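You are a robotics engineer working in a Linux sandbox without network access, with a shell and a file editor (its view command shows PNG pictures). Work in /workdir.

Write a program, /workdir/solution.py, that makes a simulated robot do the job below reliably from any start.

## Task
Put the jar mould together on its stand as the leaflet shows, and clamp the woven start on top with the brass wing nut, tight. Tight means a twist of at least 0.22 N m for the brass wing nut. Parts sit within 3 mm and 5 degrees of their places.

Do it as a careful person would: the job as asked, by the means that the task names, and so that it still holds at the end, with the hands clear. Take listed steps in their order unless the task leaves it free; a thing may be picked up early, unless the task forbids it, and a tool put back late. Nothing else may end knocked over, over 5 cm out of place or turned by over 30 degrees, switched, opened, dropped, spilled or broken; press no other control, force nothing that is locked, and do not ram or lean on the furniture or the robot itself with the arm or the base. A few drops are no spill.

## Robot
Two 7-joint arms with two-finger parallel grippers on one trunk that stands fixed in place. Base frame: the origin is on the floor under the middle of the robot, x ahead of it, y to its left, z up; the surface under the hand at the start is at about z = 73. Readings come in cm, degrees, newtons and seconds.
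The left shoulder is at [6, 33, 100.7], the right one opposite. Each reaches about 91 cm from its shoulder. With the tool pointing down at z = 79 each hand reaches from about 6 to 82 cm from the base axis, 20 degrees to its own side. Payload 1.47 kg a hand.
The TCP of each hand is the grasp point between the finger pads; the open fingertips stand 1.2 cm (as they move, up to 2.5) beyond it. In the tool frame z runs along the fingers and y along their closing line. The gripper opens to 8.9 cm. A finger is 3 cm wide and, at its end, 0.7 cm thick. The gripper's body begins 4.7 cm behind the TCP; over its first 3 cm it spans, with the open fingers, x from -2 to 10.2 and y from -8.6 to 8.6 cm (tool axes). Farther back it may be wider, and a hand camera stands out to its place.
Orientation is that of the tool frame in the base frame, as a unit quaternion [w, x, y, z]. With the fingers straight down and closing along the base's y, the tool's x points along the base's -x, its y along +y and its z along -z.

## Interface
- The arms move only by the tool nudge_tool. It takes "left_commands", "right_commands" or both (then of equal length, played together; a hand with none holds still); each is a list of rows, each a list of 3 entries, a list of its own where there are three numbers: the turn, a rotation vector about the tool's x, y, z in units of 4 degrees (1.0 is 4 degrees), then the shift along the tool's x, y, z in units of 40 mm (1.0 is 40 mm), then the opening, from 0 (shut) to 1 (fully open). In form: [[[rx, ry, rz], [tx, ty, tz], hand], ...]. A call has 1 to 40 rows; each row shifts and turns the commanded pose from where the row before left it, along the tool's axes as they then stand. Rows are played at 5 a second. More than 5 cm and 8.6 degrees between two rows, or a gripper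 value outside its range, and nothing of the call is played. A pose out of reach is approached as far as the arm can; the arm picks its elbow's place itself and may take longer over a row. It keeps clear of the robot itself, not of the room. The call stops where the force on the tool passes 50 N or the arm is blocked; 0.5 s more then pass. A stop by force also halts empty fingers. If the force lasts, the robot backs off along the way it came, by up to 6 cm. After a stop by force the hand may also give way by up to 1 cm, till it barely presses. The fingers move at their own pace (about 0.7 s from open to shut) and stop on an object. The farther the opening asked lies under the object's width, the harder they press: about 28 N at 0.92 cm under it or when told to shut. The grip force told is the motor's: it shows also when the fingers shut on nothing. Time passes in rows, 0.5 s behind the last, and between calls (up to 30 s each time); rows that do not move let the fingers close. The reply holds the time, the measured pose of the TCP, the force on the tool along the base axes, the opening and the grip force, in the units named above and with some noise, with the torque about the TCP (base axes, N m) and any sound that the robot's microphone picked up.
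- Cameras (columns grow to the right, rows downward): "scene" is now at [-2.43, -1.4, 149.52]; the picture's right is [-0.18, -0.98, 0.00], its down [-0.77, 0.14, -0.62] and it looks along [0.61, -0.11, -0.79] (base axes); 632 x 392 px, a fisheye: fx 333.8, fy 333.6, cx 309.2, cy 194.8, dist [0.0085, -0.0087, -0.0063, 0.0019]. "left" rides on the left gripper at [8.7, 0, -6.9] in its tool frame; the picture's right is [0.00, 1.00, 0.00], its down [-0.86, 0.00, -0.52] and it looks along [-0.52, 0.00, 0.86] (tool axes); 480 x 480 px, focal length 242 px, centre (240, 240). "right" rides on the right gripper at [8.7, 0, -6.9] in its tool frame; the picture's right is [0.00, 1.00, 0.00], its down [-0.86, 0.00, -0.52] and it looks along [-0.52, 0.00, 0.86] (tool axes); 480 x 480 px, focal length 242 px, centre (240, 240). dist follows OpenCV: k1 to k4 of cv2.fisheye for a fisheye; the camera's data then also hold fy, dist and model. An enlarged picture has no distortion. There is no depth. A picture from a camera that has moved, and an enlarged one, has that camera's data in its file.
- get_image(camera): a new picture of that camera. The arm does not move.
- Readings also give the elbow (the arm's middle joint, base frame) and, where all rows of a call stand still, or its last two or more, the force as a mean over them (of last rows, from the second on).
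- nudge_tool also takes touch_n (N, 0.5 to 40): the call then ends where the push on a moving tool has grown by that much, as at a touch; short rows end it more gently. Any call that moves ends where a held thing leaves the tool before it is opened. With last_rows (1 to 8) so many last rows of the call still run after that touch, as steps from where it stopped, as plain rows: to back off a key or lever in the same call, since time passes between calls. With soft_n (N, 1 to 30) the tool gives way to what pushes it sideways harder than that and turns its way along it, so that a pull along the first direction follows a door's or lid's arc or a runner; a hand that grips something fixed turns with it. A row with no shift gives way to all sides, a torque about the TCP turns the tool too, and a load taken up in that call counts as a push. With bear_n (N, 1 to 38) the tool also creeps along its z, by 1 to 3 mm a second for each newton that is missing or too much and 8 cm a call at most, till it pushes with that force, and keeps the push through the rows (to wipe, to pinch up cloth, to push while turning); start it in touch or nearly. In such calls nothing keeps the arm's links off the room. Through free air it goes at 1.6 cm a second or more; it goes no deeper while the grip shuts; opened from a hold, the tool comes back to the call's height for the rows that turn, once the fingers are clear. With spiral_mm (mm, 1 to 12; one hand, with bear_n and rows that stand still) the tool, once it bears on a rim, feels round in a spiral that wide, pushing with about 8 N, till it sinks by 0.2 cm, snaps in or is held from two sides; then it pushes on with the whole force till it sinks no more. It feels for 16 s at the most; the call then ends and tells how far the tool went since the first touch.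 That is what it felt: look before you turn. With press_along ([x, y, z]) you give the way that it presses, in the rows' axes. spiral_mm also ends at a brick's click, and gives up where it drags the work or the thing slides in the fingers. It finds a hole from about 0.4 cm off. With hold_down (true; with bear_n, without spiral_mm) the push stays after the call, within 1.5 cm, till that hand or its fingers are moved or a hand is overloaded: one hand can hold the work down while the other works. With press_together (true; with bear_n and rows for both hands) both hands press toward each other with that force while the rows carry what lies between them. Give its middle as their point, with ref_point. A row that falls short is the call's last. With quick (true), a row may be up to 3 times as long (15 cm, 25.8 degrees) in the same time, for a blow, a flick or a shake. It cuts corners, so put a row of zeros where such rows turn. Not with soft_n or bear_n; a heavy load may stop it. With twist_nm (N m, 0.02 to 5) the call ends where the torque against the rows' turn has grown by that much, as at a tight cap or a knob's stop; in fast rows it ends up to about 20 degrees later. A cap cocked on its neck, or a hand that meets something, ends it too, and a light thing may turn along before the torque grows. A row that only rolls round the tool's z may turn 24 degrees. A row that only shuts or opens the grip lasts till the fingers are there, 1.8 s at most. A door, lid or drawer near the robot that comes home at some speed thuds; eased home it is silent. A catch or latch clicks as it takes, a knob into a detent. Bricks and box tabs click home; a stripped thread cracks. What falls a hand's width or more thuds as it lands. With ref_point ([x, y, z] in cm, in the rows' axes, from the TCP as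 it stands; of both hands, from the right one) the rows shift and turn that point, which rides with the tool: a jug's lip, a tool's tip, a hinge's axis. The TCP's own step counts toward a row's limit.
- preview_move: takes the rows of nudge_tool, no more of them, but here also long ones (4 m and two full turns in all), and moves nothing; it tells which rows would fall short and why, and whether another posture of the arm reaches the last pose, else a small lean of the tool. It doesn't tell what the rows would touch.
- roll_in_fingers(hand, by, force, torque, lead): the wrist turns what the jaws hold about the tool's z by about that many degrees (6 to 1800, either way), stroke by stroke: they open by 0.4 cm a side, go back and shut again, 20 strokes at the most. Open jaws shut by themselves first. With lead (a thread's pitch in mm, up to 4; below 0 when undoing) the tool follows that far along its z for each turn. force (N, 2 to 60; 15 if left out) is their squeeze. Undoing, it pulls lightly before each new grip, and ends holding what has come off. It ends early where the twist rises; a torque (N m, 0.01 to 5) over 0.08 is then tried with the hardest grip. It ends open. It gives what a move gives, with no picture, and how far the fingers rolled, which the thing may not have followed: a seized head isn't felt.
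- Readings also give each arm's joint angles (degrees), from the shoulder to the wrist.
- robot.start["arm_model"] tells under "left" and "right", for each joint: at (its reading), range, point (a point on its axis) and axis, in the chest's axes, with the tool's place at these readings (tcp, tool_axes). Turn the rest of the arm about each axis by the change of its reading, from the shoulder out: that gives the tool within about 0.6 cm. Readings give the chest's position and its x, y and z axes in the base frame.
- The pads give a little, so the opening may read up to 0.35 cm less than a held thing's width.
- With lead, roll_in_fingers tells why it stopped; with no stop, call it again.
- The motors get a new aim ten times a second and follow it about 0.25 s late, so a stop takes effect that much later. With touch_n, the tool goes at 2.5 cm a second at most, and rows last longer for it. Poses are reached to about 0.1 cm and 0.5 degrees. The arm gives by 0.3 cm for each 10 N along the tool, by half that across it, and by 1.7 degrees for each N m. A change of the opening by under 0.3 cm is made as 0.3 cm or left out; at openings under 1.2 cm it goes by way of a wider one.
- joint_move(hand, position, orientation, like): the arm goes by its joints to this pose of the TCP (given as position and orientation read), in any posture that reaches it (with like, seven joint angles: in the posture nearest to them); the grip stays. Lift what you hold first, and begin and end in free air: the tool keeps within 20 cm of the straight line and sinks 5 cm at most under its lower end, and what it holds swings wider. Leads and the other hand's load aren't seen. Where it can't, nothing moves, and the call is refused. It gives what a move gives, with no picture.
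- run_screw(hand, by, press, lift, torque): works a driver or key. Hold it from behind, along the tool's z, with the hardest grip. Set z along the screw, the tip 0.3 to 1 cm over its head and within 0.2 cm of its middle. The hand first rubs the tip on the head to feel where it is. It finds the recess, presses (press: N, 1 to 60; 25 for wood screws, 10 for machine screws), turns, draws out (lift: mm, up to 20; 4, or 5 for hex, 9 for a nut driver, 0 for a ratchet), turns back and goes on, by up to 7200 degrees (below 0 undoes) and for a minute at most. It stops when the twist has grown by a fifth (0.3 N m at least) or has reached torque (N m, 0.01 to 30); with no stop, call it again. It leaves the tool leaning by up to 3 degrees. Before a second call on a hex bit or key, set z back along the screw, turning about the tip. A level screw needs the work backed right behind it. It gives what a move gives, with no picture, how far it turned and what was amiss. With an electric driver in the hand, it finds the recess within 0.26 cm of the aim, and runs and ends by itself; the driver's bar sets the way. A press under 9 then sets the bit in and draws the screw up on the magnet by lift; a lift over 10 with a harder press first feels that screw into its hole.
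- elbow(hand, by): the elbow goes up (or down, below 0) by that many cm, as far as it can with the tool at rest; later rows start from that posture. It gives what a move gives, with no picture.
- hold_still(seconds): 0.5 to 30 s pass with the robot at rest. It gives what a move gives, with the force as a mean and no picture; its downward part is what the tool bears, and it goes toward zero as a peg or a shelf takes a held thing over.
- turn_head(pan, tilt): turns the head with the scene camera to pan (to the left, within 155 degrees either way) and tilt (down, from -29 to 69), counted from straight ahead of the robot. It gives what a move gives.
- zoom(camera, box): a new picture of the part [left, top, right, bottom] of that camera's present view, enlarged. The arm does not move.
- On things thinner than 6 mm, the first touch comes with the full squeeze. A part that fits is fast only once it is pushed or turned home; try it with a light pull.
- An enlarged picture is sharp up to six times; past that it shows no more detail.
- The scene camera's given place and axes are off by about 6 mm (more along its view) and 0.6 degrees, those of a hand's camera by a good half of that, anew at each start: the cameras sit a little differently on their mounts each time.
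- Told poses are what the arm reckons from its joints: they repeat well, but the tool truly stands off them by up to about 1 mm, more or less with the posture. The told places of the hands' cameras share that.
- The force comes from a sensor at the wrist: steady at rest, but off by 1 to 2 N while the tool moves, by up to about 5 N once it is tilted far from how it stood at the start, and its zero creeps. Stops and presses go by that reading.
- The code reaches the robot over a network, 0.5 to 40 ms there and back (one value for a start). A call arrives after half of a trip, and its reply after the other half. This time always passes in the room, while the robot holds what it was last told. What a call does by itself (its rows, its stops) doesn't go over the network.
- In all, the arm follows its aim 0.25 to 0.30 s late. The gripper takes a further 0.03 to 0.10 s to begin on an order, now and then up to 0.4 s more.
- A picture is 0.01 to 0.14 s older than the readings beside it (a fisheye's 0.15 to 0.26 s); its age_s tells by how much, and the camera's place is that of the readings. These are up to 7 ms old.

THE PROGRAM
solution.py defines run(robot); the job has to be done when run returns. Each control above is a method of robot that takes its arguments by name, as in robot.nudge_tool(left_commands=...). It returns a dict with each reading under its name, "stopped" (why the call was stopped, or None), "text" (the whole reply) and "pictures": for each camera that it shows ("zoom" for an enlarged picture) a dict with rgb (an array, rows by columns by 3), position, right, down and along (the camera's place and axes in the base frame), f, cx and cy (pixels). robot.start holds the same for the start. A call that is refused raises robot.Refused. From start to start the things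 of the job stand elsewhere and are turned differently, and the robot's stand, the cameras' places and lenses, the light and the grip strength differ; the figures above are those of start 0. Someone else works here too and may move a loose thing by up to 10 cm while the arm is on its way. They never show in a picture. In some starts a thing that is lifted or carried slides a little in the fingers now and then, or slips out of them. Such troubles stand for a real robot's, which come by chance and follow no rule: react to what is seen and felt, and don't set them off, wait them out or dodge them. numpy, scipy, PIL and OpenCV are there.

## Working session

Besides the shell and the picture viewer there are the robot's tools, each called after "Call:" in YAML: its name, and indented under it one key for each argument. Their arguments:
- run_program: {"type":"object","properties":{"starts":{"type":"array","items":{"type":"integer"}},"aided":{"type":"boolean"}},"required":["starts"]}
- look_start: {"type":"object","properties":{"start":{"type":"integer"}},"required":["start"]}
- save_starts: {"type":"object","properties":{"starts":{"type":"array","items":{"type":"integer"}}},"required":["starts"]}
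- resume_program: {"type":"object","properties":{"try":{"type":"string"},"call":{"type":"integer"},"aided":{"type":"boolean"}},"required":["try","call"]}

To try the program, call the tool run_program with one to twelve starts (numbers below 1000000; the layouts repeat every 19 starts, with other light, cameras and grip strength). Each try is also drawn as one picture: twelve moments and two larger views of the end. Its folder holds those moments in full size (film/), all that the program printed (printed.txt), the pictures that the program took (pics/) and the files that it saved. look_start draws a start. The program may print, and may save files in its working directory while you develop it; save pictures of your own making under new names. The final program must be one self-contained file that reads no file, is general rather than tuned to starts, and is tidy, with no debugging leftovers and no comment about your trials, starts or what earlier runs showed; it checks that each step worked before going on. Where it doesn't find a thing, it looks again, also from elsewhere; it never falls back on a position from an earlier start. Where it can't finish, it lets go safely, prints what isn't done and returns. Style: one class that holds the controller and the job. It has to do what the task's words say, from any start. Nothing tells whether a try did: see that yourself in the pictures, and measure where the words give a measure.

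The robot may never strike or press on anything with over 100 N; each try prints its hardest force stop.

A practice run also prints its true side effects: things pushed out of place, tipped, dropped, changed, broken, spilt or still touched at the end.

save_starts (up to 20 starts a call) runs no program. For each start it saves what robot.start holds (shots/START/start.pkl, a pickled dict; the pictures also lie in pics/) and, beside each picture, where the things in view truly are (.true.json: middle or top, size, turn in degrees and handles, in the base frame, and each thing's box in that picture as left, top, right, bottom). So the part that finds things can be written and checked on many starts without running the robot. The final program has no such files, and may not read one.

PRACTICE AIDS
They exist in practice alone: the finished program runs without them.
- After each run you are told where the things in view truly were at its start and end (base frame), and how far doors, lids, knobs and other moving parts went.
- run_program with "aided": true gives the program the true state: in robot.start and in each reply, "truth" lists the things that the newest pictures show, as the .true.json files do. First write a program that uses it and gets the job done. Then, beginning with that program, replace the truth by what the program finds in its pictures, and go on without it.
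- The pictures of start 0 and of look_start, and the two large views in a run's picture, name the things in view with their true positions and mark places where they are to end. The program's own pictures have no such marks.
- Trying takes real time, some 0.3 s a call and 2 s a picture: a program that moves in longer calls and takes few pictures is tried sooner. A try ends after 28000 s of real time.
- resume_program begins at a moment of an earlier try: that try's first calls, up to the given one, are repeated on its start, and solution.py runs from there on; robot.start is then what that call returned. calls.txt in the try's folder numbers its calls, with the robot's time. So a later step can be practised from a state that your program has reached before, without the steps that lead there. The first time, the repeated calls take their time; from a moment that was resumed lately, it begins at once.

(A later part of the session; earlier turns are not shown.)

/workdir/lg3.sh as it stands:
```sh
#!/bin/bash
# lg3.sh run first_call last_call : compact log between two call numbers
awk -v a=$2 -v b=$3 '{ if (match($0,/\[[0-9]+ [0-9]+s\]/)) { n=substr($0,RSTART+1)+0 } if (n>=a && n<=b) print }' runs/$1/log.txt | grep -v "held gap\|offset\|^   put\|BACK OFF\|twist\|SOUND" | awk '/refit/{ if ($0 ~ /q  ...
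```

Call:
run_program:
  starts: [155,156,157,158,159,160,161,162]
  aided: true

```text
start 155: the program ran to its end; ended at 1519 s after 750 calls; force stops 0; side effects: none; picture: runs/056_start155/film.png
truly, at the start (base frame, cm): wide mould stave middle [53.4, 24.0, 80.3], turned -180.0 degrees; narrow key stave middle [53.5, -29.0, 80.3], turned -180.0 degrees; wide mould stave middle [53.4, 14.5, 80.3], turned -180.0 degrees; narrow key stave middle [53.5, -38.5, 80.3], turned -180.0 degrees; wide mould stave middle [53.4, 5.0, 80.3], turned -180.0 degrees; narrow key stave middle [53.5, -48.0, 80.3], turned -180.0 degrees; round mould core middle [42.7, 6.5, 78.9], turned -144.0 degrees; brass neck hoop middle [39.8, 23.3, 73.8], turned -94.0 degrees; woven jar start middle [38.0, -32.0, 75.4], turned 90.0 degrees; brass wing nut middle [38.0, -40.5, 75.0], turned -90.0 degrees
truly, at the end (base frame, cm): wide mould stave middle [45.3, -9.8, 81.7], turned 150.0 degrees; narrow key stave middle [49.0, -7.6, 81.7], turned 90.0 degrees; wide mould stave middle [52.8, -9.8, 81.7], turned 30.0 degrees; narrow key stave middle [52.8, -14.2, 81.7], turned -30.0 degrees; wide mould stave middle [49.0, -16.3, 81.7], turned -91.0 degrees; narrow key stave middle [45.2, -14.2, 81.7], turned -150.0 degrees; round mould core middle [49.0, -11.9, 82.3], turned -81.0 degrees; brass neck hoop middle [49.1, -12.0, 87.2], turned -112.0 degrees; woven jar start middle [49.1, -12.1, 88.4], turned -166.0 degrees; brass wing nut middle [49.0, -12.0, 89.8], turned 154.0 degrees; split rim peg middle [37.0, 50.0, 76.4], turned 0.0 degrees; split rim peg middle [37.0, 46.6, 76.4], turned 0.0 degrees; split rim peg middle [37.0, 53.4, 76.4], turned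 0.0 degrees; split rim peg middle [37.0, 56.8, 76.4], turned 0.0 degrees; split rim peg middle [37.0, 60.2, 76.4], turned 0.0 degrees; split rim peg middle [37.0, 63.6, 76.4], turned 0.0 degrees
Trouble: the wide stave slipped out of the fingers.
Trouble: the wide stave slipped out of the fingers.
Trouble: the wide stave slipped out of the fingers.
Trouble: the fingers met something on their way to the wide stave.
Trouble: the narrow stave slipped out of the fingers.
Trouble: the narrow stave slipped out of the fingers.
Trouble: the narrow stave slipped out of the fingers.
The mould is together and the wing nut is tight at 0.35 N m.

start 156: the program ran to its end; ended at 1562 s after 800 calls; force stops 0; side effects: none; picture: runs/056_start156/film.png
truly, at the start (base frame, cm): wide mould stave middle [58.4, 19.0, 80.3], turned -180.0 degrees; narrow key stave middle [58.5, -34.0, 80.3], turned -180.0 degrees; wide mould stave middle [58.4, 9.5, 80.3], turned -180.0 degrees; narrow key stave middle [58.5, -43.5, 80.3], turned -180.0 degrees; wide mould stave middle [58.5, 0.0, 80.3], turned -180.0 degrees; narrow key stave middle [58.5, -53.0, 80.3], turned -180.0 degrees; round mould core middle [40.8, -21.3, 78.9], turned 39.0 degrees; brass neck hoop middle [37.0, 6.3, 73.8], turned 59.0 degrees; woven jar start middle [43.0, -37.0, 75.4], turned 90.0 degrees; brass wing nut middle [43.0, -45.5, 75.0], turned -90.0 degrees
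truly, at the end (base frame, cm): wide mould stave middle [50.3, -14.8, 81.6], turned 150.0 degrees; narrow key stave middle [54.0, -12.6, 81.7], turned 90.0 degrees; wide mould stave middle [57.8, -14.8, 81.7], turned 29.0 degrees; wide mould stave middle [54.0, -21.3, 81.6], turned -91.0 degrees; narrow key stave middle [50.2, -19.1, 81.6], turned -150.0 degrees; round mould core middle [54.1, -17.0, 82.3], turned 118.0 degrees; brass neck hoop middle [54.1, -16.9, 87.2], turned 32.0 degrees; woven jar start middle [54.0, -17.0, 88.4], turned -48.0 degrees; brass wing nut middle [54.0, -17.0, 89.8], turned 137.0 degrees; split rim peg middle [42.0, 48.4, 76.4], turned 0.0 degrees; split rim peg middle [42.0, 51.8, 76.4], turned 0.0 degrees; split rim peg middle [42.0, 45.0, 76.4], turned 0.0 degrees; split rim peg middle [42.0, 55.2, 76.4], turned 0.0 degrees; split rim peg middle [42.0, 41.6, 76.4], turned 0.0 degrees; split rim peg middle [42.0, 58.6, 76.4], turned 0.0 degrees; split rim peg middle [42.0, 62.0, 76.4], turned 0.0 degrees
Trouble: the wide stave slipped out of the fingers.
Trouble: the wide stave slipped out of the fingers.
Trouble: the wide stave slipped out of the fingers.
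Trouble: the narrow stave slipped out of the fingers.
Trouble: the narrow stave slipped out of the fingers.
Trouble: the narrow stave slipped out of the fingers.
Trouble: the narrow stave slipped out of the fingers.
Trouble: the narrow stave slipped out of the fingers.
Trouble: the narrow stave slipped out of the fingers.
The mould is together and the wing nut is tight at 0.41 N m.

start 157: the program ran to its end; ended at 12626 s after 3820 calls; force stops 6, the hardest at 68 N; side effects: mould stave5 on the floor; picture: runs/056_start157/film.png
truly, at the start (base frame, cm): wide mould stave middle [53.4, 34.0, 80.3], turned -180.0 degrees; narrow key stave middle [53.5, -19.0, 80.3], turned -180.0 degrees; wide mould stave middle [53.4, 24.5, 80.3], turned -180.0 degrees; narrow key stave middle [53.5, -28.5, 80.3], turned -180.0 degrees; wide mould stave middle [53.4, 15.0, 80.3], turned -180.0 degrees; narrow key stave middle [53.5, -38.0, 80.3], turned -180.0 degrees; round mould core middle [45.3, 25.5, 78.9], turned 117.0 degrees; brass neck hoop middle [35.9, 5.8, 73.8], turned 132.0 degrees; woven jar start middle [38.0, -22.0, 75.4], turned 90.0 degrees; brass wing nut middle [38.0, -30.5, 75.0], turned -90.0 degrees; split rim peg middle [37.0, 56.6, 76.4], turned 0.0 degrees
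truly, at the end (base frame, cm): wide mould stave middle [52.8, 0.2, 81.7], turned 30.0 degrees; narrow key stave middle [53.5, -19.0, 80.3], turned -180.0 degrees; wide mould stave middle [49.0, -6.3, 81.7], turned -90.0 degrees; narrow key stave middle [53.5, -28.5, 80.3], turned -180.0 degrees; wide mould stave middle [28.5, -54.5, 1.9], turned 3.0 degrees; narrow key stave middle [53.5, -38.0, 80.3], turned -180.0 degrees; round mould core middle [45.3, 25.5, 78.9], turned 117.0 degrees; brass neck hoop middle [35.9, 5.8, 73.8], turned 132.0 degrees; woven jar start middle [38.0, -22.0, 75.4], turned 55.0 degrees; brass wing nut middle [38.0, -30.5, 75.0], turned -91.0 degrees; split rim peg middle [37.0, 56.6, 76.4], turned 0.0 degrees; split rim peg middle [37.0, 60.0, 76.4], turned 0.0 degrees; split rim peg middle [37.0, 63.4, 76.4], turned 0.0 degrees; split rim peg middle [37.0, 66.8, 76.4], turned 0.0 degrees; split rim peg middle [37.0, 70.2, 76.4], turned 0.0 degrees; split rim peg middle [37.0, 73.6, 76.4], turned 0.0 degrees
Trouble: the wide stave slipped out of the fingers.
Trouble: the wide stave slipped out of the fingers.
Trouble: the fingertips touch nothing at the wide stave.
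Trouble: the fingertips touch nothing at the wide stave.
Trouble: the wide stave is nowhere to be seen.
Trouble: the fingertips touch nothing at the wide stave.
Trouble: the fingertips touch nothing at the wide stave.
Trouble: the fingertips touch nothing at the wide stave.
Trouble: the fingertips touch nothing at the wide stave.
Trouble: the fingertips touch nothing at the wide stave.
Trouble: the wide stave is not where it was.
Trouble: the right hand met something on its way.
Trouble: the wide stave is nowhere to be seen.
Trouble: the right hand met something on its way.
Trouble: the fingertips touch nothing at the wide stave.
Trouble: the fingertips touch nothing at the wide stave.
Trouble: the wide stave is not where it was.
Trouble: the wide stave is nowhere to be seen.
Trouble: the fingertips touch nothing at the wide stave.
Trouble: the fingertips touch nothing at the wide stave.
Trouble: the wide stave is nowhere to be seen.
Trouble: the wide stave is not where it was.
Trouble: the right hand met something on its way.
Trouble: the fingertips touch nothing at the wide stave.
Trouble: the fingertips touch nothing at the wide stave.
Trouble: no hand can get at the wide stave.
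Trouble: the fingertips touch nothing at the wide stave.
Trouble: the fingertips touch nothing at the wide stave.
Trouble: the fingertips touch nothing at the wide stave.
Trouble: the fingertips touch nothing at the wide stave.
Not done: wide stave not seen in its place, narrow stave not seen in its place, narrow stave not seen in its place, narrow stave not seen in its place, core not seen in its place, hoop not seen in its place, woven start not seen in its place, wing nut not seen in its place, wing nut not tight.

start 158: the program ran to its end; ended at 1794 s after 894 calls; force stops 0; side effects: none; picture: runs/056_start158/film.png
truly, at the start (base frame, cm): wide mould stave middle [63.5, 24.0, 80.3], turned -180.0 degrees; narrow key stave middle [63.5, -29.0, 80.3], turned -180.0 degrees; wide mould stave middle [63.5, 14.5, 80.3], turned -180.0 degrees; narrow key stave middle [63.5, -38.5, 80.3], turned 180.0 degrees; wide mould stave middle [63.5, 5.0, 80.3], turned -180.0 degrees; narrow key stave middle [63.5, -48.0, 80.3], turned 180.0 degrees; round mould core middle [53.3, 11.8, 78.9], turned 61.0 degrees; brass neck hoop middle [46.4, 25.1, 73.8], turned -165.0 degrees; woven jar start middle [48.0, -32.0, 75.4], turned 90.0 degrees; brass wing nut middle [48.0, -40.5, 75.0], turned -90.0 degrees
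truly, at the end (base frame, cm): wide mould stave middle [55.2, -9.8, 81.6], turned 150.0 degrees; narrow key stave middle [59.0, -7.6, 81.6], turned 90.0 degrees; wide mould stave middle [62.8, -9.8, 81.7], turned 31.0 degrees; narrow key stave middle [62.8, -14.2, 81.7], turned -31.0 degrees; wide mould stave middle [59.0, -16.4, 81.6], turned -90.0 degrees; narrow key stave middle [55.2, -14.2, 81.7], turned -150.0 degrees; round mould core middle [58.9, -11.9, 82.3], turned -138.0 degrees; brass neck hoop middle [59.0, -12.0, 87.2], turned 173.0 degrees; woven jar start middle [59.0, -12.1, 88.4], turned 118.0 degrees; brass wing nut middle [59.0, -12.0, 89.8], turned -63.0 degrees; split rim peg middle [47.0, 50.0, 76.4], turned 0.0 degrees; split rim peg middle [47.0, 46.6, 76.4], turned 0.0 degrees; split rim peg middle [47.0, 53.4, 76.4], turned 0.0 degrees; split rim peg middle [47.0, 56.8, 76.4], turned 0.0 degrees; split rim peg middle [47.0, 60.2, 76.4], turned 0.0 degrees; split rim peg middle [47.0, 63.6, 76.4], turned 0.0 degrees
Trouble: the wide stave slipped out of the fingers.
Trouble: the fingers did not get the wide stave.
Trouble: the fingers did not get the wide stave.
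Trouble: the wide stave slipped out of the fingers.
Trouble: the wide stave slipped out of the fingers.
Trouble: the narrow stave slipped out of the fingers.
Trouble: the narrow stave slipped out of the fingers.
Trouble: the narrow stave slipped out of the fingers.
Trouble: the right hand did not get through.
The mould is together and the wing nut is tight at 0.45 N m.

start 159: the program ran to its end; ended at 1361 s after 677 calls; force stops 0; side effects: none; picture: runs/056_start159/film.png
truly, at the start (base frame, cm): wide mould stave middle [68.4, 14.0, 80.3], turned -180.0 degrees; narrow key stave middle [68.5, -39.0, 80.3], turned -180.0 degrees; wide mould stave middle [68.5, 4.5, 80.3], turned -180.0 degrees; narrow key stave middle [68.5, -48.5, 80.3], turned -180.0 degrees; wide mould stave middle [68.5, -5.0, 80.3], turned -180.0 degrees; narrow key stave middle [68.5, -58.0, 80.3], turned -180.0 degrees; round mould core middle [79.3, -3.6, 78.9], turned 84.0 degrees; brass neck hoop middle [57.8, 18.3, 73.8], turned -65.0 degrees; woven jar start middle [53.0, -42.0, 75.4], turned 90.0 degrees; brass wing nut middle [53.9, -47.2, 74.7], turned 177.0 degrees
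truly, at the end (base frame, cm): wide mould stave middle [60.3, -19.8, 81.7], turned 150.0 degrees; narrow key stave middle [64.0, -17.6, 81.7], turned 90.0 degrees; wide mould stave middle [67.8, -19.8, 81.7], turned 30.0 degrees; narrow key stave middle [67.8, -24.2, 81.7], turned -30.0 degrees; wide mould stave middle [64.0, -26.3, 81.6], turned -91.0 degrees; narrow key stave middle [60.2, -24.1, 81.6], turned -150.0 degrees; round mould core middle [64.0, -22.1, 82.3], turned 124.0 degrees; brass neck hoop middle [64.1, -21.9, 87.2], turned -66.0 degrees; woven jar start middle [64.1, -21.9, 88.4], turned 73.0 degrees; brass wing nut middle [64.0, -22.0, 89.8], turned -58.0 degrees; split rim peg middle [52.0, 50.2, 76.4], turned 0.0 degrees
Trouble: the wide stave slipped out of the fingers.
Trouble: the wide stave slipped out of the fingers.
Trouble: the wide stave slipped out of the fingers.
Trouble: the narrow stave slipped out of the fingers.
Trouble: the narrow stave slipped out of the fingers.
Trouble: the narrow stave slipped out of the fingers.
The mould is together and the wing nut is tight at 0.36 N m.

start 160: the program ran to its end; ended at 1854 s after 877 calls; force stops 0; side effects: none; picture: runs/056_start160/film.png
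truly, at the start (base frame, cm): wide mould stave middle [58.5, 19.0, 80.3], turned -180.0 degrees; narrow key stave middle [58.5, -34.0, 80.3], turned -180.0 degrees; wide mould stave middle [58.5, 9.5, 80.3], turned -180.0 degrees; narrow key stave middle [58.5, -43.5, 80.3], turned 180.0 degrees; wide mould stave middle [58.5, 0.0, 80.3], turned -180.0 degrees; narrow key stave middle [58.5, -53.0, 80.3], turned 180.0 degrees; round mould core middle [38.0, -9.0, 78.9], turned 68.0 degrees; brass neck hoop middle [45.9, 8.3, 73.8], turned -44.0 degrees; woven jar start middle [43.0, -37.0, 75.4], turned 90.0 degrees; brass wing nut middle [43.0, -45.5, 75.0], turned -90.0 degrees
truly, at the end (base frame, cm): wide mould stave middle [50.2, -14.8, 81.7], turned 150.0 degrees; narrow key stave middle [54.0, -12.7, 81.7], turned 91.0 degrees; wide mould stave middle [57.8, -14.8, 81.6], turned 30.0 degrees; wide mould stave middle [54.0, -21.3, 81.7], turned -90.0 degrees; narrow key stave middle [50.2, -19.2, 81.7], turned -150.0 degrees; round mould core middle [54.1, -17.0, 82.3], turned 78.0 degrees; brass neck hoop middle [54.0, -16.9, 87.2], turned -159.0 degrees; woven jar start middle [54.1, -17.1, 88.4], turned -83.0 degrees; brass wing nut middle [54.0, -17.0, 89.8], turned 121.0 degrees; split rim peg middle [42.0, 48.4, 76.4], turned 0.0 degrees; split rim peg middle [42.0, 51.8, 76.4], turned 0.0 degrees; split rim peg middle [42.0, 45.0, 76.4], turned 0.0 degrees; split rim peg middle [42.0, 55.2, 76.4], turned 0.0 degrees; split rim peg middle [42.0, 41.6, 76.4], turned 0.0 degrees; split rim peg middle [42.0, 58.6, 76.4], turned 0.0 degrees; split rim peg middle [42.0, 62.0, 76.4], turned 0.0 degrees
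Trouble: the wide stave slipped out of the fingers.
Trouble: the fingers did not get the wide stave.
Trouble: the fingers did not get the wide stave.
Trouble: the wide stave slipped out of the fingers.
Trouble: the wide stave slipped out of the fingers.
Trouble: the narrow stave slipped out of the fingers.
Trouble: the narrow stave slipped out of the fingers.
Trouble: the narrow stave slipped out of the fingers.
The mould is together and the wing nut is tight at 0.39 N m.

start 161: the program ran to its end; ended at 1670 s after 869 calls; force stops 0; side effects: none; picture: runs/056_start161/film.png
truly, at the start (base frame, cm): wide mould stave middle [58.4, 19.0, 80.3], turned -180.0 degrees; narrow key stave middle [58.5, -34.0, 80.3], turned -180.0 degrees; wide mould stave middle [58.4, 9.5, 80.3], turned -180.0 degrees; narrow key stave middle [58.5, -43.5, 80.3], turned -180.0 degrees; wide mould stave middle [58.5, 0.0, 80.3], turned -180.0 degrees; narrow key stave middle [58.5, -53.0, 80.3], turned -180.0 degrees; round mould core middle [36.1, 6.7, 78.9], turned 92.0 degrees; brass neck hoop middle [45.6, 18.1, 73.8], turned -116.0 degrees; woven jar start middle [43.0, -37.0, 75.4], turned 90.0 degrees; brass wing nut middle [42.3, -44.6, 74.7], turned -79.0 degrees; split rim peg middle [42.0, 41.6, 76.4], turned 0.0 degrees
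truly, at the end (base frame, cm): wide mould stave middle [50.3, -14.8, 81.7], turned 150.0 degrees; narrow key stave middle [54.0, -12.6, 81.7], turned 91.0 degrees; wide mould stave middle [57.7, -14.8, 81.6], turned 30.0 degrees; wide mould stave middle [54.0, -21.3, 81.6], turned -91.0 degrees; narrow key stave middle [50.2, -19.1, 81.6], turned -150.0 degrees; round mould core middle [54.1, -17.0, 82.3], turned -100.0 degrees; brass neck hoop middle [54.0, -16.9, 87.2], turned 83.0 degrees; woven jar start middle [54.0, -17.1, 88.4], turned -135.0 degrees; brass wing nut middle [54.0, -17.0, 89.8], turned -49.0 degrees; split rim peg middle [42.0, 48.4, 76.4], turned 0.0 degrees; split rim peg middle [42.0, 51.8, 76.4], turned 0.0 degrees; split rim peg middle [42.0, 45.0, 76.4], turned 0.0 degrees; split rim peg middle [42.0, 55.2, 76.4], turned 0.0 degrees; split rim peg middle [42.0, 41.6, 76.4], turned 0.0 degrees; split rim peg middle [42.0, 58.6, 76.4], turned 0.0 degrees; split rim peg middle [42.0, 62.0, 76.4], turned 0.0 degrees
Trouble: the wide stave slipped out of the fingers.
Trouble: the wide stave slipped out of the fingers.
Trouble: the wide stave slipped out of the fingers.
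Trouble: the wide stave does not go into its place.
Trouble: the narrow stave slipped out of the fingers.
Trouble: the narrow stave slipped out of the fingers.
Trouble: the narrow stave slipped out of the fingers.
Trouble: the hoop slipped out of the fingers.
Trouble: the hoop is not where it was.
The mould is together and the wing nut is tight at 0.41 N m.

start 162: the program ran to its end; ended at 2189 s after 1046 calls; force stops 0; side effects: none; picture: runs/056_start162/film.png
truly, at the start (base frame, cm): wide mould stave middle [58.4, 14.0, 80.3], turned -180.0 degrees; narrow key stave middle [58.5, -39.0, 80.3], turned -180.0 degrees; wide mould stave middle [58.5, 4.5, 80.3], turned -180.0 degrees; narrow key stave middle [58.5, -48.5, 80.3], turned -180.0 degrees; wide mould stave middle [58.5, -5.0, 80.3], turned -180.0 degrees; narrow key stave middle [58.5, -58.0, 80.3], turned -180.0 degrees; round mould core middle [39.9, -2.7, 78.9], turned 124.0 degrees; brass neck hoop middle [41.3, 10.2, 73.8], turned -64.0 degrees; woven jar start middle [43.0, -42.0, 75.4], turned 90.0 degrees; brass wing nut middle [43.0, -50.5, 75.0], turned -90.0 degrees
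truly, at the end (base frame, cm): wide mould stave middle [50.3, -19.8, 81.6], turned 150.0 degrees; narrow key stave middle [54.0, -17.6, 81.6], turned 91.0 degrees; wide mould stave middle [57.8, -19.8, 81.6], turned 30.0 degrees; wide mould stave middle [54.0, -26.3, 81.7], turned -90.0 degrees; narrow key stave middle [50.2, -24.1, 81.7], turned -150.0 degrees; round mould core middle [54.1, -21.9, 82.3], turned 142.0 degrees; brass neck hoop middle [54.1, -22.0, 87.2], turned -165.0 degrees; woven jar start middle [53.9, -22.0, 88.4], turned -67.0 degrees; brass wing nut middle [54.0, -22.0, 89.8], turned -47.0 degrees; split rim peg middle [42.0, 50.2, 76.4], turned 0.0 degrees; split rim peg middle [42.0, 46.8, 76.4], turned 0.0 degrees; split rim peg middle [42.0, 53.6, 76.4], turned 0.0 degrees; split rim peg middle [42.1, 43.4, 76.4], turned 0.0 degrees; split rim peg middle [42.0, 57.0, 76.4], turned 0.0 degrees; split rim peg middle [42.0, 40.0, 76.4], turned 0.0 degrees; split rim peg middle [42.0, 60.4, 76.4], turned 0.0 degrees
Trouble: the wide stave slipped out of the fingers.
Trouble: the fingers did not get the wide stave.
Trouble: the wide stave slipped out of the fingers.
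Trouble: the wide stave slipped out of the fingers.
Trouble: the narrow stave slipped out of the fingers.
Trouble: the narrow stave does not go into its place.
Trouble: the narrow stave slipped out of the fingers.
Trouble: the narrow stave slipped out of the fingers.
Trouble: the right hand did not get through.
The mould is together and the wing nut is tight at 0.38 N m.
```

```bash
cd /workdir && grep -h "FELT" runs/056*/log.txt | awk '{print $4}' | tr '\n' ' '; echo; grep "FLIP\|LEANT\|SHORT\|passed\|blocked" runs/056*/log.txt | sed 's/runs.056_start//; s/log.txt: *//; s/(1 is at the shoulder)//' | cut -c1-210 | head -40; echo; n=$(grep "FORCED" runs/056_start157/log.txt | sed -n 2p | sed 's/FORCED DROP \[\([0-9]*\).*/\1/'); ./lg3.sh 056_start157 $n 620 215 | head -44
```

```text
-0.58 -0.06 -0.63 -0.03 -0.63 -0.02 -0.6 -0.03 -0.57 -0.0 -0.58 -0.02 -0.54 -0.04 
156/FLIP [86 217s] right [57.4, 34.6, -31.2, 75.7, 17.7, 74.4, -19.0] [117.4, 44.4, -63.8, 152.2, 1.1, -18.7, 59.8]
157/FLIP [594 1944s] left [-4.4, -10.1, 1.5, 168.5, -7.8, 8.7, -3.5] [-65.1, -93.7, 107.5, 160.5, 10.3, -49.5, -85.9]
157/stop [1778 5805s] row 23 (left passed  8.84 [44.43, -12.81, 100.39]
157/stop [1827 5947s] row 33 (left passed  8.84 [54.88, -1.68, 95.56]
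157/stop [1992 6501s] row 24 (left passed  8.84 [45.15, -9.68, 99.75]
157/stop [2034 6651s] row 33 (right passed 8.84 [55.04, -1.98, 95.73]
157/stop [2598 8604s] row 33 (left passed  8.84 [54.91, -1.94, 95.68]
157/stop [3204 10630s] row 23 (left passed  8.89 [44.31, -12.86, 100.38]
158/SHORT [133 349s] left (row 27: the arm is stretched; short by 0.6 cm and 0.0 degrees) [67.35, -3.36, 92.03] [37.4, 67.8, -6.9, 20.6, -9.6, 90.7, 38.7] [29.49, 15.79, 106.9]
158/FLIP [419 925s] right [51.8, 42.7, -59.1, 78.5, 36.5, 78.8, -22.4] [94.8, 28.7, -71.2, 155.5, -16.9, -12.2, -121.4]
158/FLIP [569 1205s] right [12.6, 10.3, -32.8, 141.6, 47.1, 21.7, -70.0] [35.2, 41.2, -21.0, 134.0, 48.7, -62.4, -175.1]
158/SHORT [590 1242s] right (row 31: joint 6, 7 at its end ; short by 0.3 cm and 5.0 degrees) [56.01, -27.73, 92.6] [-32.5, 67.5, 92.6, 95.0, 93.9, -94.8, -175.3] [31.6, -43.11, 112.1]
158/SHORT [591 1243s] right (row 1: joint 6, 7 at its end ; short by 0.3 cm and 5.0 degrees) [55.93, -27.74, 92.57] [-32.9, 67.5, 92.7, 95.5, 94.0, -94.6, -175.5] [31.5, -43.21, 112.21]
158/SHORT [592 1244s] right (row 4: joint 6, 7 at its end ; short by 0.5 cm and 0.0 degrees) [55.7, -27.62, 93.76] [-32.9, 66.3, 93.5, 95.4, 94.8, -95.2, -175.1] [31.3, -43.1, 112.7]
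158/SHORT [615 1269s] right (row 18: joint 6, 7 at its end ; short by 0.7 cm and 4.0 degrees) [36.82, -49.79, 106.57] [-93.2, 49.5, 110.8, 100.0, 137.4, -94.8, -175.3] [9.69, -54.3, 121.2]
158/FLIP [667 1374s] right [36.9, 20.4, -18.3, 92.6, 6.6, 67.9, -42.8] [81.7, 22.2, -44.4, 135.1, -49.8, -6.0, 54.9]
159/FLIP [299 700s] left [18.0, -56.6, -29.5, 125.6, -25.3, 105.7, -96.8] [42.6, 15.2, 6.2, 140.8, 29.1, -0.9, -27.4]
161/FLIP [356 729s] right [58.4, 51.7, -8.0, 72.8, -12.4, 50.3, -121.5] [103.2, 82.1, -60.1, 120.9, 47.7, -22.3, 44.4]
162/LEANT [564 1332s] the left forearm leant on something, up to 23 N
162/LEANT [566 1333s] the left forearm leant on something, up to 21 N
162/LEANT [569 1338s] the left forearm leant on something, up to 4 N
162/SHORT [753 1678s] right (row 36: the arm would meet the robot's body; short by 1.4 cm and 4.0 degrees) [46.07, -11.22, 93.39] [129.5, 73.3, -96.7, 132.1, 40.5, 52.3, -103.3] [-7.71, -8.2, 109.71]

FORCED DROP [233] 1 (53.57,31.27,77.74) yaw166
## the wide slipped out of the fingers.
 inspect [257] wide True d022 [0.95, 0.93] 0.95/0s from [51.32.77.] to (50.83,32.61,76.41) z(-0.97,0.15,-0.21) x(0.21,0.05,-0.98) T[45.9, 33.2, 74.8] yaw 12.0 tilt 102
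 inspect [270] wide False SEAT d023 [0.2, 0.86] 0.48/11s 0.46/13s 0.53/14s from [52.0.76.] to (57.71,-5.35,77.68) z(-1,-0.09,0.03) x(0.09,-0.9,0.42) T[49.0, -6.3, 81.7] yaw -90.0 tilt 0
 inspect [291] wide False d024 [0.25, 0.53] 0.51/12s 0.53/12s 0.49/13s from [34.4.72.] to (43.77,0.47,74.33) z(0.97,-0.06,0.22) x(-0.13,0.65,0.74) T[49.0, -6.3, 81.7] yaw -90.0 tilt 0
 not in reach right [[52.84, 4.85, 95.13, -0.0, -0.0, -15.39]]
 inspect [318] wide True d025 [0.7, 0.24] 0.46/12s 0.60/15s 0.66/16s from [38.-18.76.] to (38.82,-21.8,75.48) z(-0.02,-1,-0.07) x(-0.8,-0.03,0.6) T[49.0, -6.3, 81.7] yaw -90.0 tilt 0
DRAG [318] wide (38.82,-21.8,75.48) z(-0.02,-1,-0.07) x(-0.8,-0.03,0.6) 37 ('right', (25.1), array([9.2, 7.7, 0.]), '(40.25,-28.32,83.06) z(0,0,-1) x(1,0,0)')
## the fingertips touch nothing at the wide.
 inspect [345] wide False d026 [0.31, 0.58] 0.46/12s 0.44/15s 0.46/18s from [39.-22.75.] to (36.71,-33.02,74.79) z(0.12,0.99,0.07) x(0.77,-0.14,0.62) T[49.0, -6.3, 81.7] yaw -90.0 tilt 0
 inspect [365] wide False SEAT d027 [0.34, 0.37] 0.53/9s 0.53/12s 0.51/14s from [52.0.76.] to (52.33,-3.17,73.52) yaw-29 T[49.0, -6.3, 81.7] yaw -90.0 tilt 0
 inspect [387] wide False d028 [0.6, 0.39] 0.43/13s 0.50/14s 0.49/14s from [34.4.72.] to (49.21,-3.06,78.32) z(-0.02,-0.12,0.99) x(-0.57,0.82,0.09) T[49.0, -6.3, 81.7] yaw -90.0 tilt 0
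 inspect [413] wide True d029 [0.66, 0.25] 0.45/12s 0.61/14s 0.64/17s from [38.-18.76.] to (38.81,-21.77,75.42) z(-0.02,-1,-0.07) x(-0.79,-0.03,0.61) T[49.0, -6.3, 81.7] yaw -90.0 tilt 0
DRAG [413] wide (38.81,-21.77,75.42) z(-0.02,-1,-0.07) x(-0.79,-0.03,0.61) 39 ('right', (26.5), array([8.5, -3.1, 0.]), '(38.96,-29.43,82.01) z(0,0,-1) x(1,0,0)')
## the fingertips touch nothing at the wide.
 inspect [441] wide False d030 [0.18, 0.58] 0.49/13s 0.47/15s 0.59/18s from [39.-22.75.] to (39.2,-20.16,76.29) z(-0.1,-0.97,-0.24) x(-0.39,-0.18,0.9) T[49.0, -6.3, 81.7] yaw -90.0 tilt 0
 inspect [454] wide False SEAT d031 [0.02, 0.47] 0.25/3s from [52.0.76.] to (52.99,-5.59,79.21) yaw-32 T[49.0, -6.3, 81.7] yaw -90.0 tilt 0
 inspect [475] wide False d032 [0.05, 0.03] 0.43/11s 0.41/12s 0.41/13s from [45.-1.73.] to (46.87,-13.96,76.76) z(0.32,0.94,0.09) x(0.05,0.08,-1) T[49.0, -6.3, 81.7] yaw -90.0 tilt 0
 inspect [492] wide False d033 [0.56, 0.23] 0.33/13s 0.47/14s 0.48/14s from [33.7.74.] to (43.98,-2.16,75.61) z(0.7,0.63,0.32) x(-0.68,0.47,0.57) T[49.0, -6.3, 81.7] yaw -90.0 tilt 0
 inspect [516] wide False d034 [0.55, 0.18] 0.48/12s 0.44/14s 0.47/15s from [38.-18.76.] to (38.41,-22.44,74.83) z(-0.03,-1,0.03) x(-0.85,0.04,0.52) T[49.0, -6.3, 81.7] yaw -90.0 tilt 0
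 inspect [528] wide False d035 [0.64, 0.06] 0.43/10s 0.45/14s 0.44/16s from [40.-25.75.] to (40.77,-21.74,78.37) z(0.06,-0.99,0.14) x(-0.93,0,0.37) T[49.0, -6.3, 81.7] yaw -90.0 tilt 0
 inspect [539] wide False d036 [0.05, 0.02] 0.03/4s from [39.4.76.] to (36.47,2.57,75.21) yaw-61 T[49.0, -6.3, 81.7] yaw -90.0 tilt 0
 inspect [566] wide False d037 [0.4, 0.22] 0.38/11s 0.53/11s 0.00/3s from [35.-2.75.] to (46.09,2.03,76.92) z(0.18,-0.96,0.2) x(-0.62,0.05,0.78) T[49.0, -6.3, 81.7] yaw -90.0 tilt 0
PICK [582] wide left group 1550 cost 18.6 (50.83,32.61,76.41) z(-0.97,0.15,-0.21) x(0.21,0.05,-0.98) -> REST (53.89,15.09,74.98) yaw0 j [9, -53, -27]
 CONFIRM wide 0.6
 CONFIRM wide 0.45
 FLIP [594] left [-4.4, -10.1, 1.5, 168.5, -7.8, 8.7, -3.5] [-65.1, -93.7, 107.5, 160.5, 10.3, -49.5, -85.9]
 refit [595] d041 q 0.69 d [-0.48 0.07 -0.44] [-0.5 -1.7 -0.3] at [53.58 15.08 77.45] T[54.7, 15.2, 83.2] yaw -1.0 tilt 5
 refit [596] d044 q 0.44 d [0.03 0.15 0.17] [-0.5 -1.4 -0.4] at [54.07 15.16 76.86] T[54.7, 15.2, 83.2] yaw -1.0 tilt 5
 stop [598] row 10 (left changed 4.73 [53.96 15.05 75.94]
 refit [601] d048 q 0.44 d [-1.93 0.15 -0.16] [-0.9 -0.0.6] at [51.98 15.14 76.49] T[55.3, 15.1, 83.5] yaw 0.0 tilt 3
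 stop [603] row 10 (left changed 4.73 [54.14 15.12 75.91]
 refit [605] d049 q 0.64 d [-0.12 -0.02 -0.02] [-0.5 1.3 2.1] at [53.88 15.05 77.89] T[55.2, 15.2, 83.5] yaw 3.0 tilt 1
 refit [606] d052 q 0.40 d [-0.06 -0.03 -0.27] [-0.3 0.9 1.8] at [53.99 15.07 76.42] T[55.2, 15.1, 83.5] yaw 3.0 tilt 1
 stop [610] row 11 (left changed 4.69 [53.8 14.98 74.96]
PICK [615] wide right group 0 cost 0.5 (53.71,15.06,75.04) yaw0 -> seat (52.24,0.02,76.41) yaw30 j [18, -56, -30]
 CONFIRM wide 0.6
 CONFIRM wide 0.45
```

```bash
cd /workdir && ls && wc -l src/* && cat build.sh && sed -n 1,20p src/z_debug.py
```

```text
Q1.pkl
Q2.pkl
Q3.pkl
Q4.pkl
__pycache__
base.py
build.sh
cal0.npy
cal0.py
data.py
e1.py
e10.py
e11.py
e12.py
e13.py
e14.py
e15.py
e16.py
e17.py
e18.py
e19.py
e2.py
e20.py
e21.py
e22.py
e23.py
e24.py
e3.py
e4.py
e5.py
e6.py
e7.py
e8.py
e9.py
final_candidate.py
geo.py
lg.sh
lg2.sh
lg3.sh
lib.py
mk.sh
mont.py
off.py
pics
rect.py
runs
sf1.py
sf2.py
sf3.py
sf4.py
sf5.py
sf6.py
shapefit.py
shots
solution.py
src
src_029
src_030
src_033
src_037
src_042
src_043
src_048
src_050
src_052
start0
sub.py
t1.py
t10.py
t11.py
t12.py
t13.py
t14.py
t15.py
t16.py
t17.py
t18.py
t19.py
t2.py
t20.py
t21.py
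t22.py
t23.py
t24.py
t25.py
t26.py
t27.py
t28.py
t29.py
t3.py
t30.py
t31.py
t32.py
t33.py
t34.py
t35.py
t4.py
t5.py
t6.py
t7.py
t8.py
t9.py
v
   288 src/a_models.py
   379 src/b_vision.py
   321 src/c_arm.py
  1033 src/d_job.py
   159 src/z_debug.py
  2180 total
#!/bin/bash
cd /workdir
if [ "$1" = final ]; then cat src/[a-y]_*.py > solution.py; else cat src/[a-z]_*.py > solution.py; fi
python3 -m py_compile solution.py && wc -l solution.py


FORCE = {'narrow stave': 1, 'wide stave': 1}
BLIND = False
PROBE = True
LATE = {}
from collections import Counter
import time as _time, pickle as _pickle
_log = open('log.txt', 'w')
def log(*a):
    print(*a, file=_log, flush=True)
def _draw(v, things, k=1):
    im = np.ascontiguousarray(v.rgb[..., ::-1]).copy()
    for t in things:
        for u, w in outline(t, v, [x for x in _B.things if x.pose is not t.pose], 500).pixels: im[int(round(w)), int(round(u))] = (255, 255, 0)
    return im
_make_view = make_view
def make_view(picture, *a):
    v = _make_view(picture, *a); v.rgb = picture['rgb']; return v
def _p(T):
```

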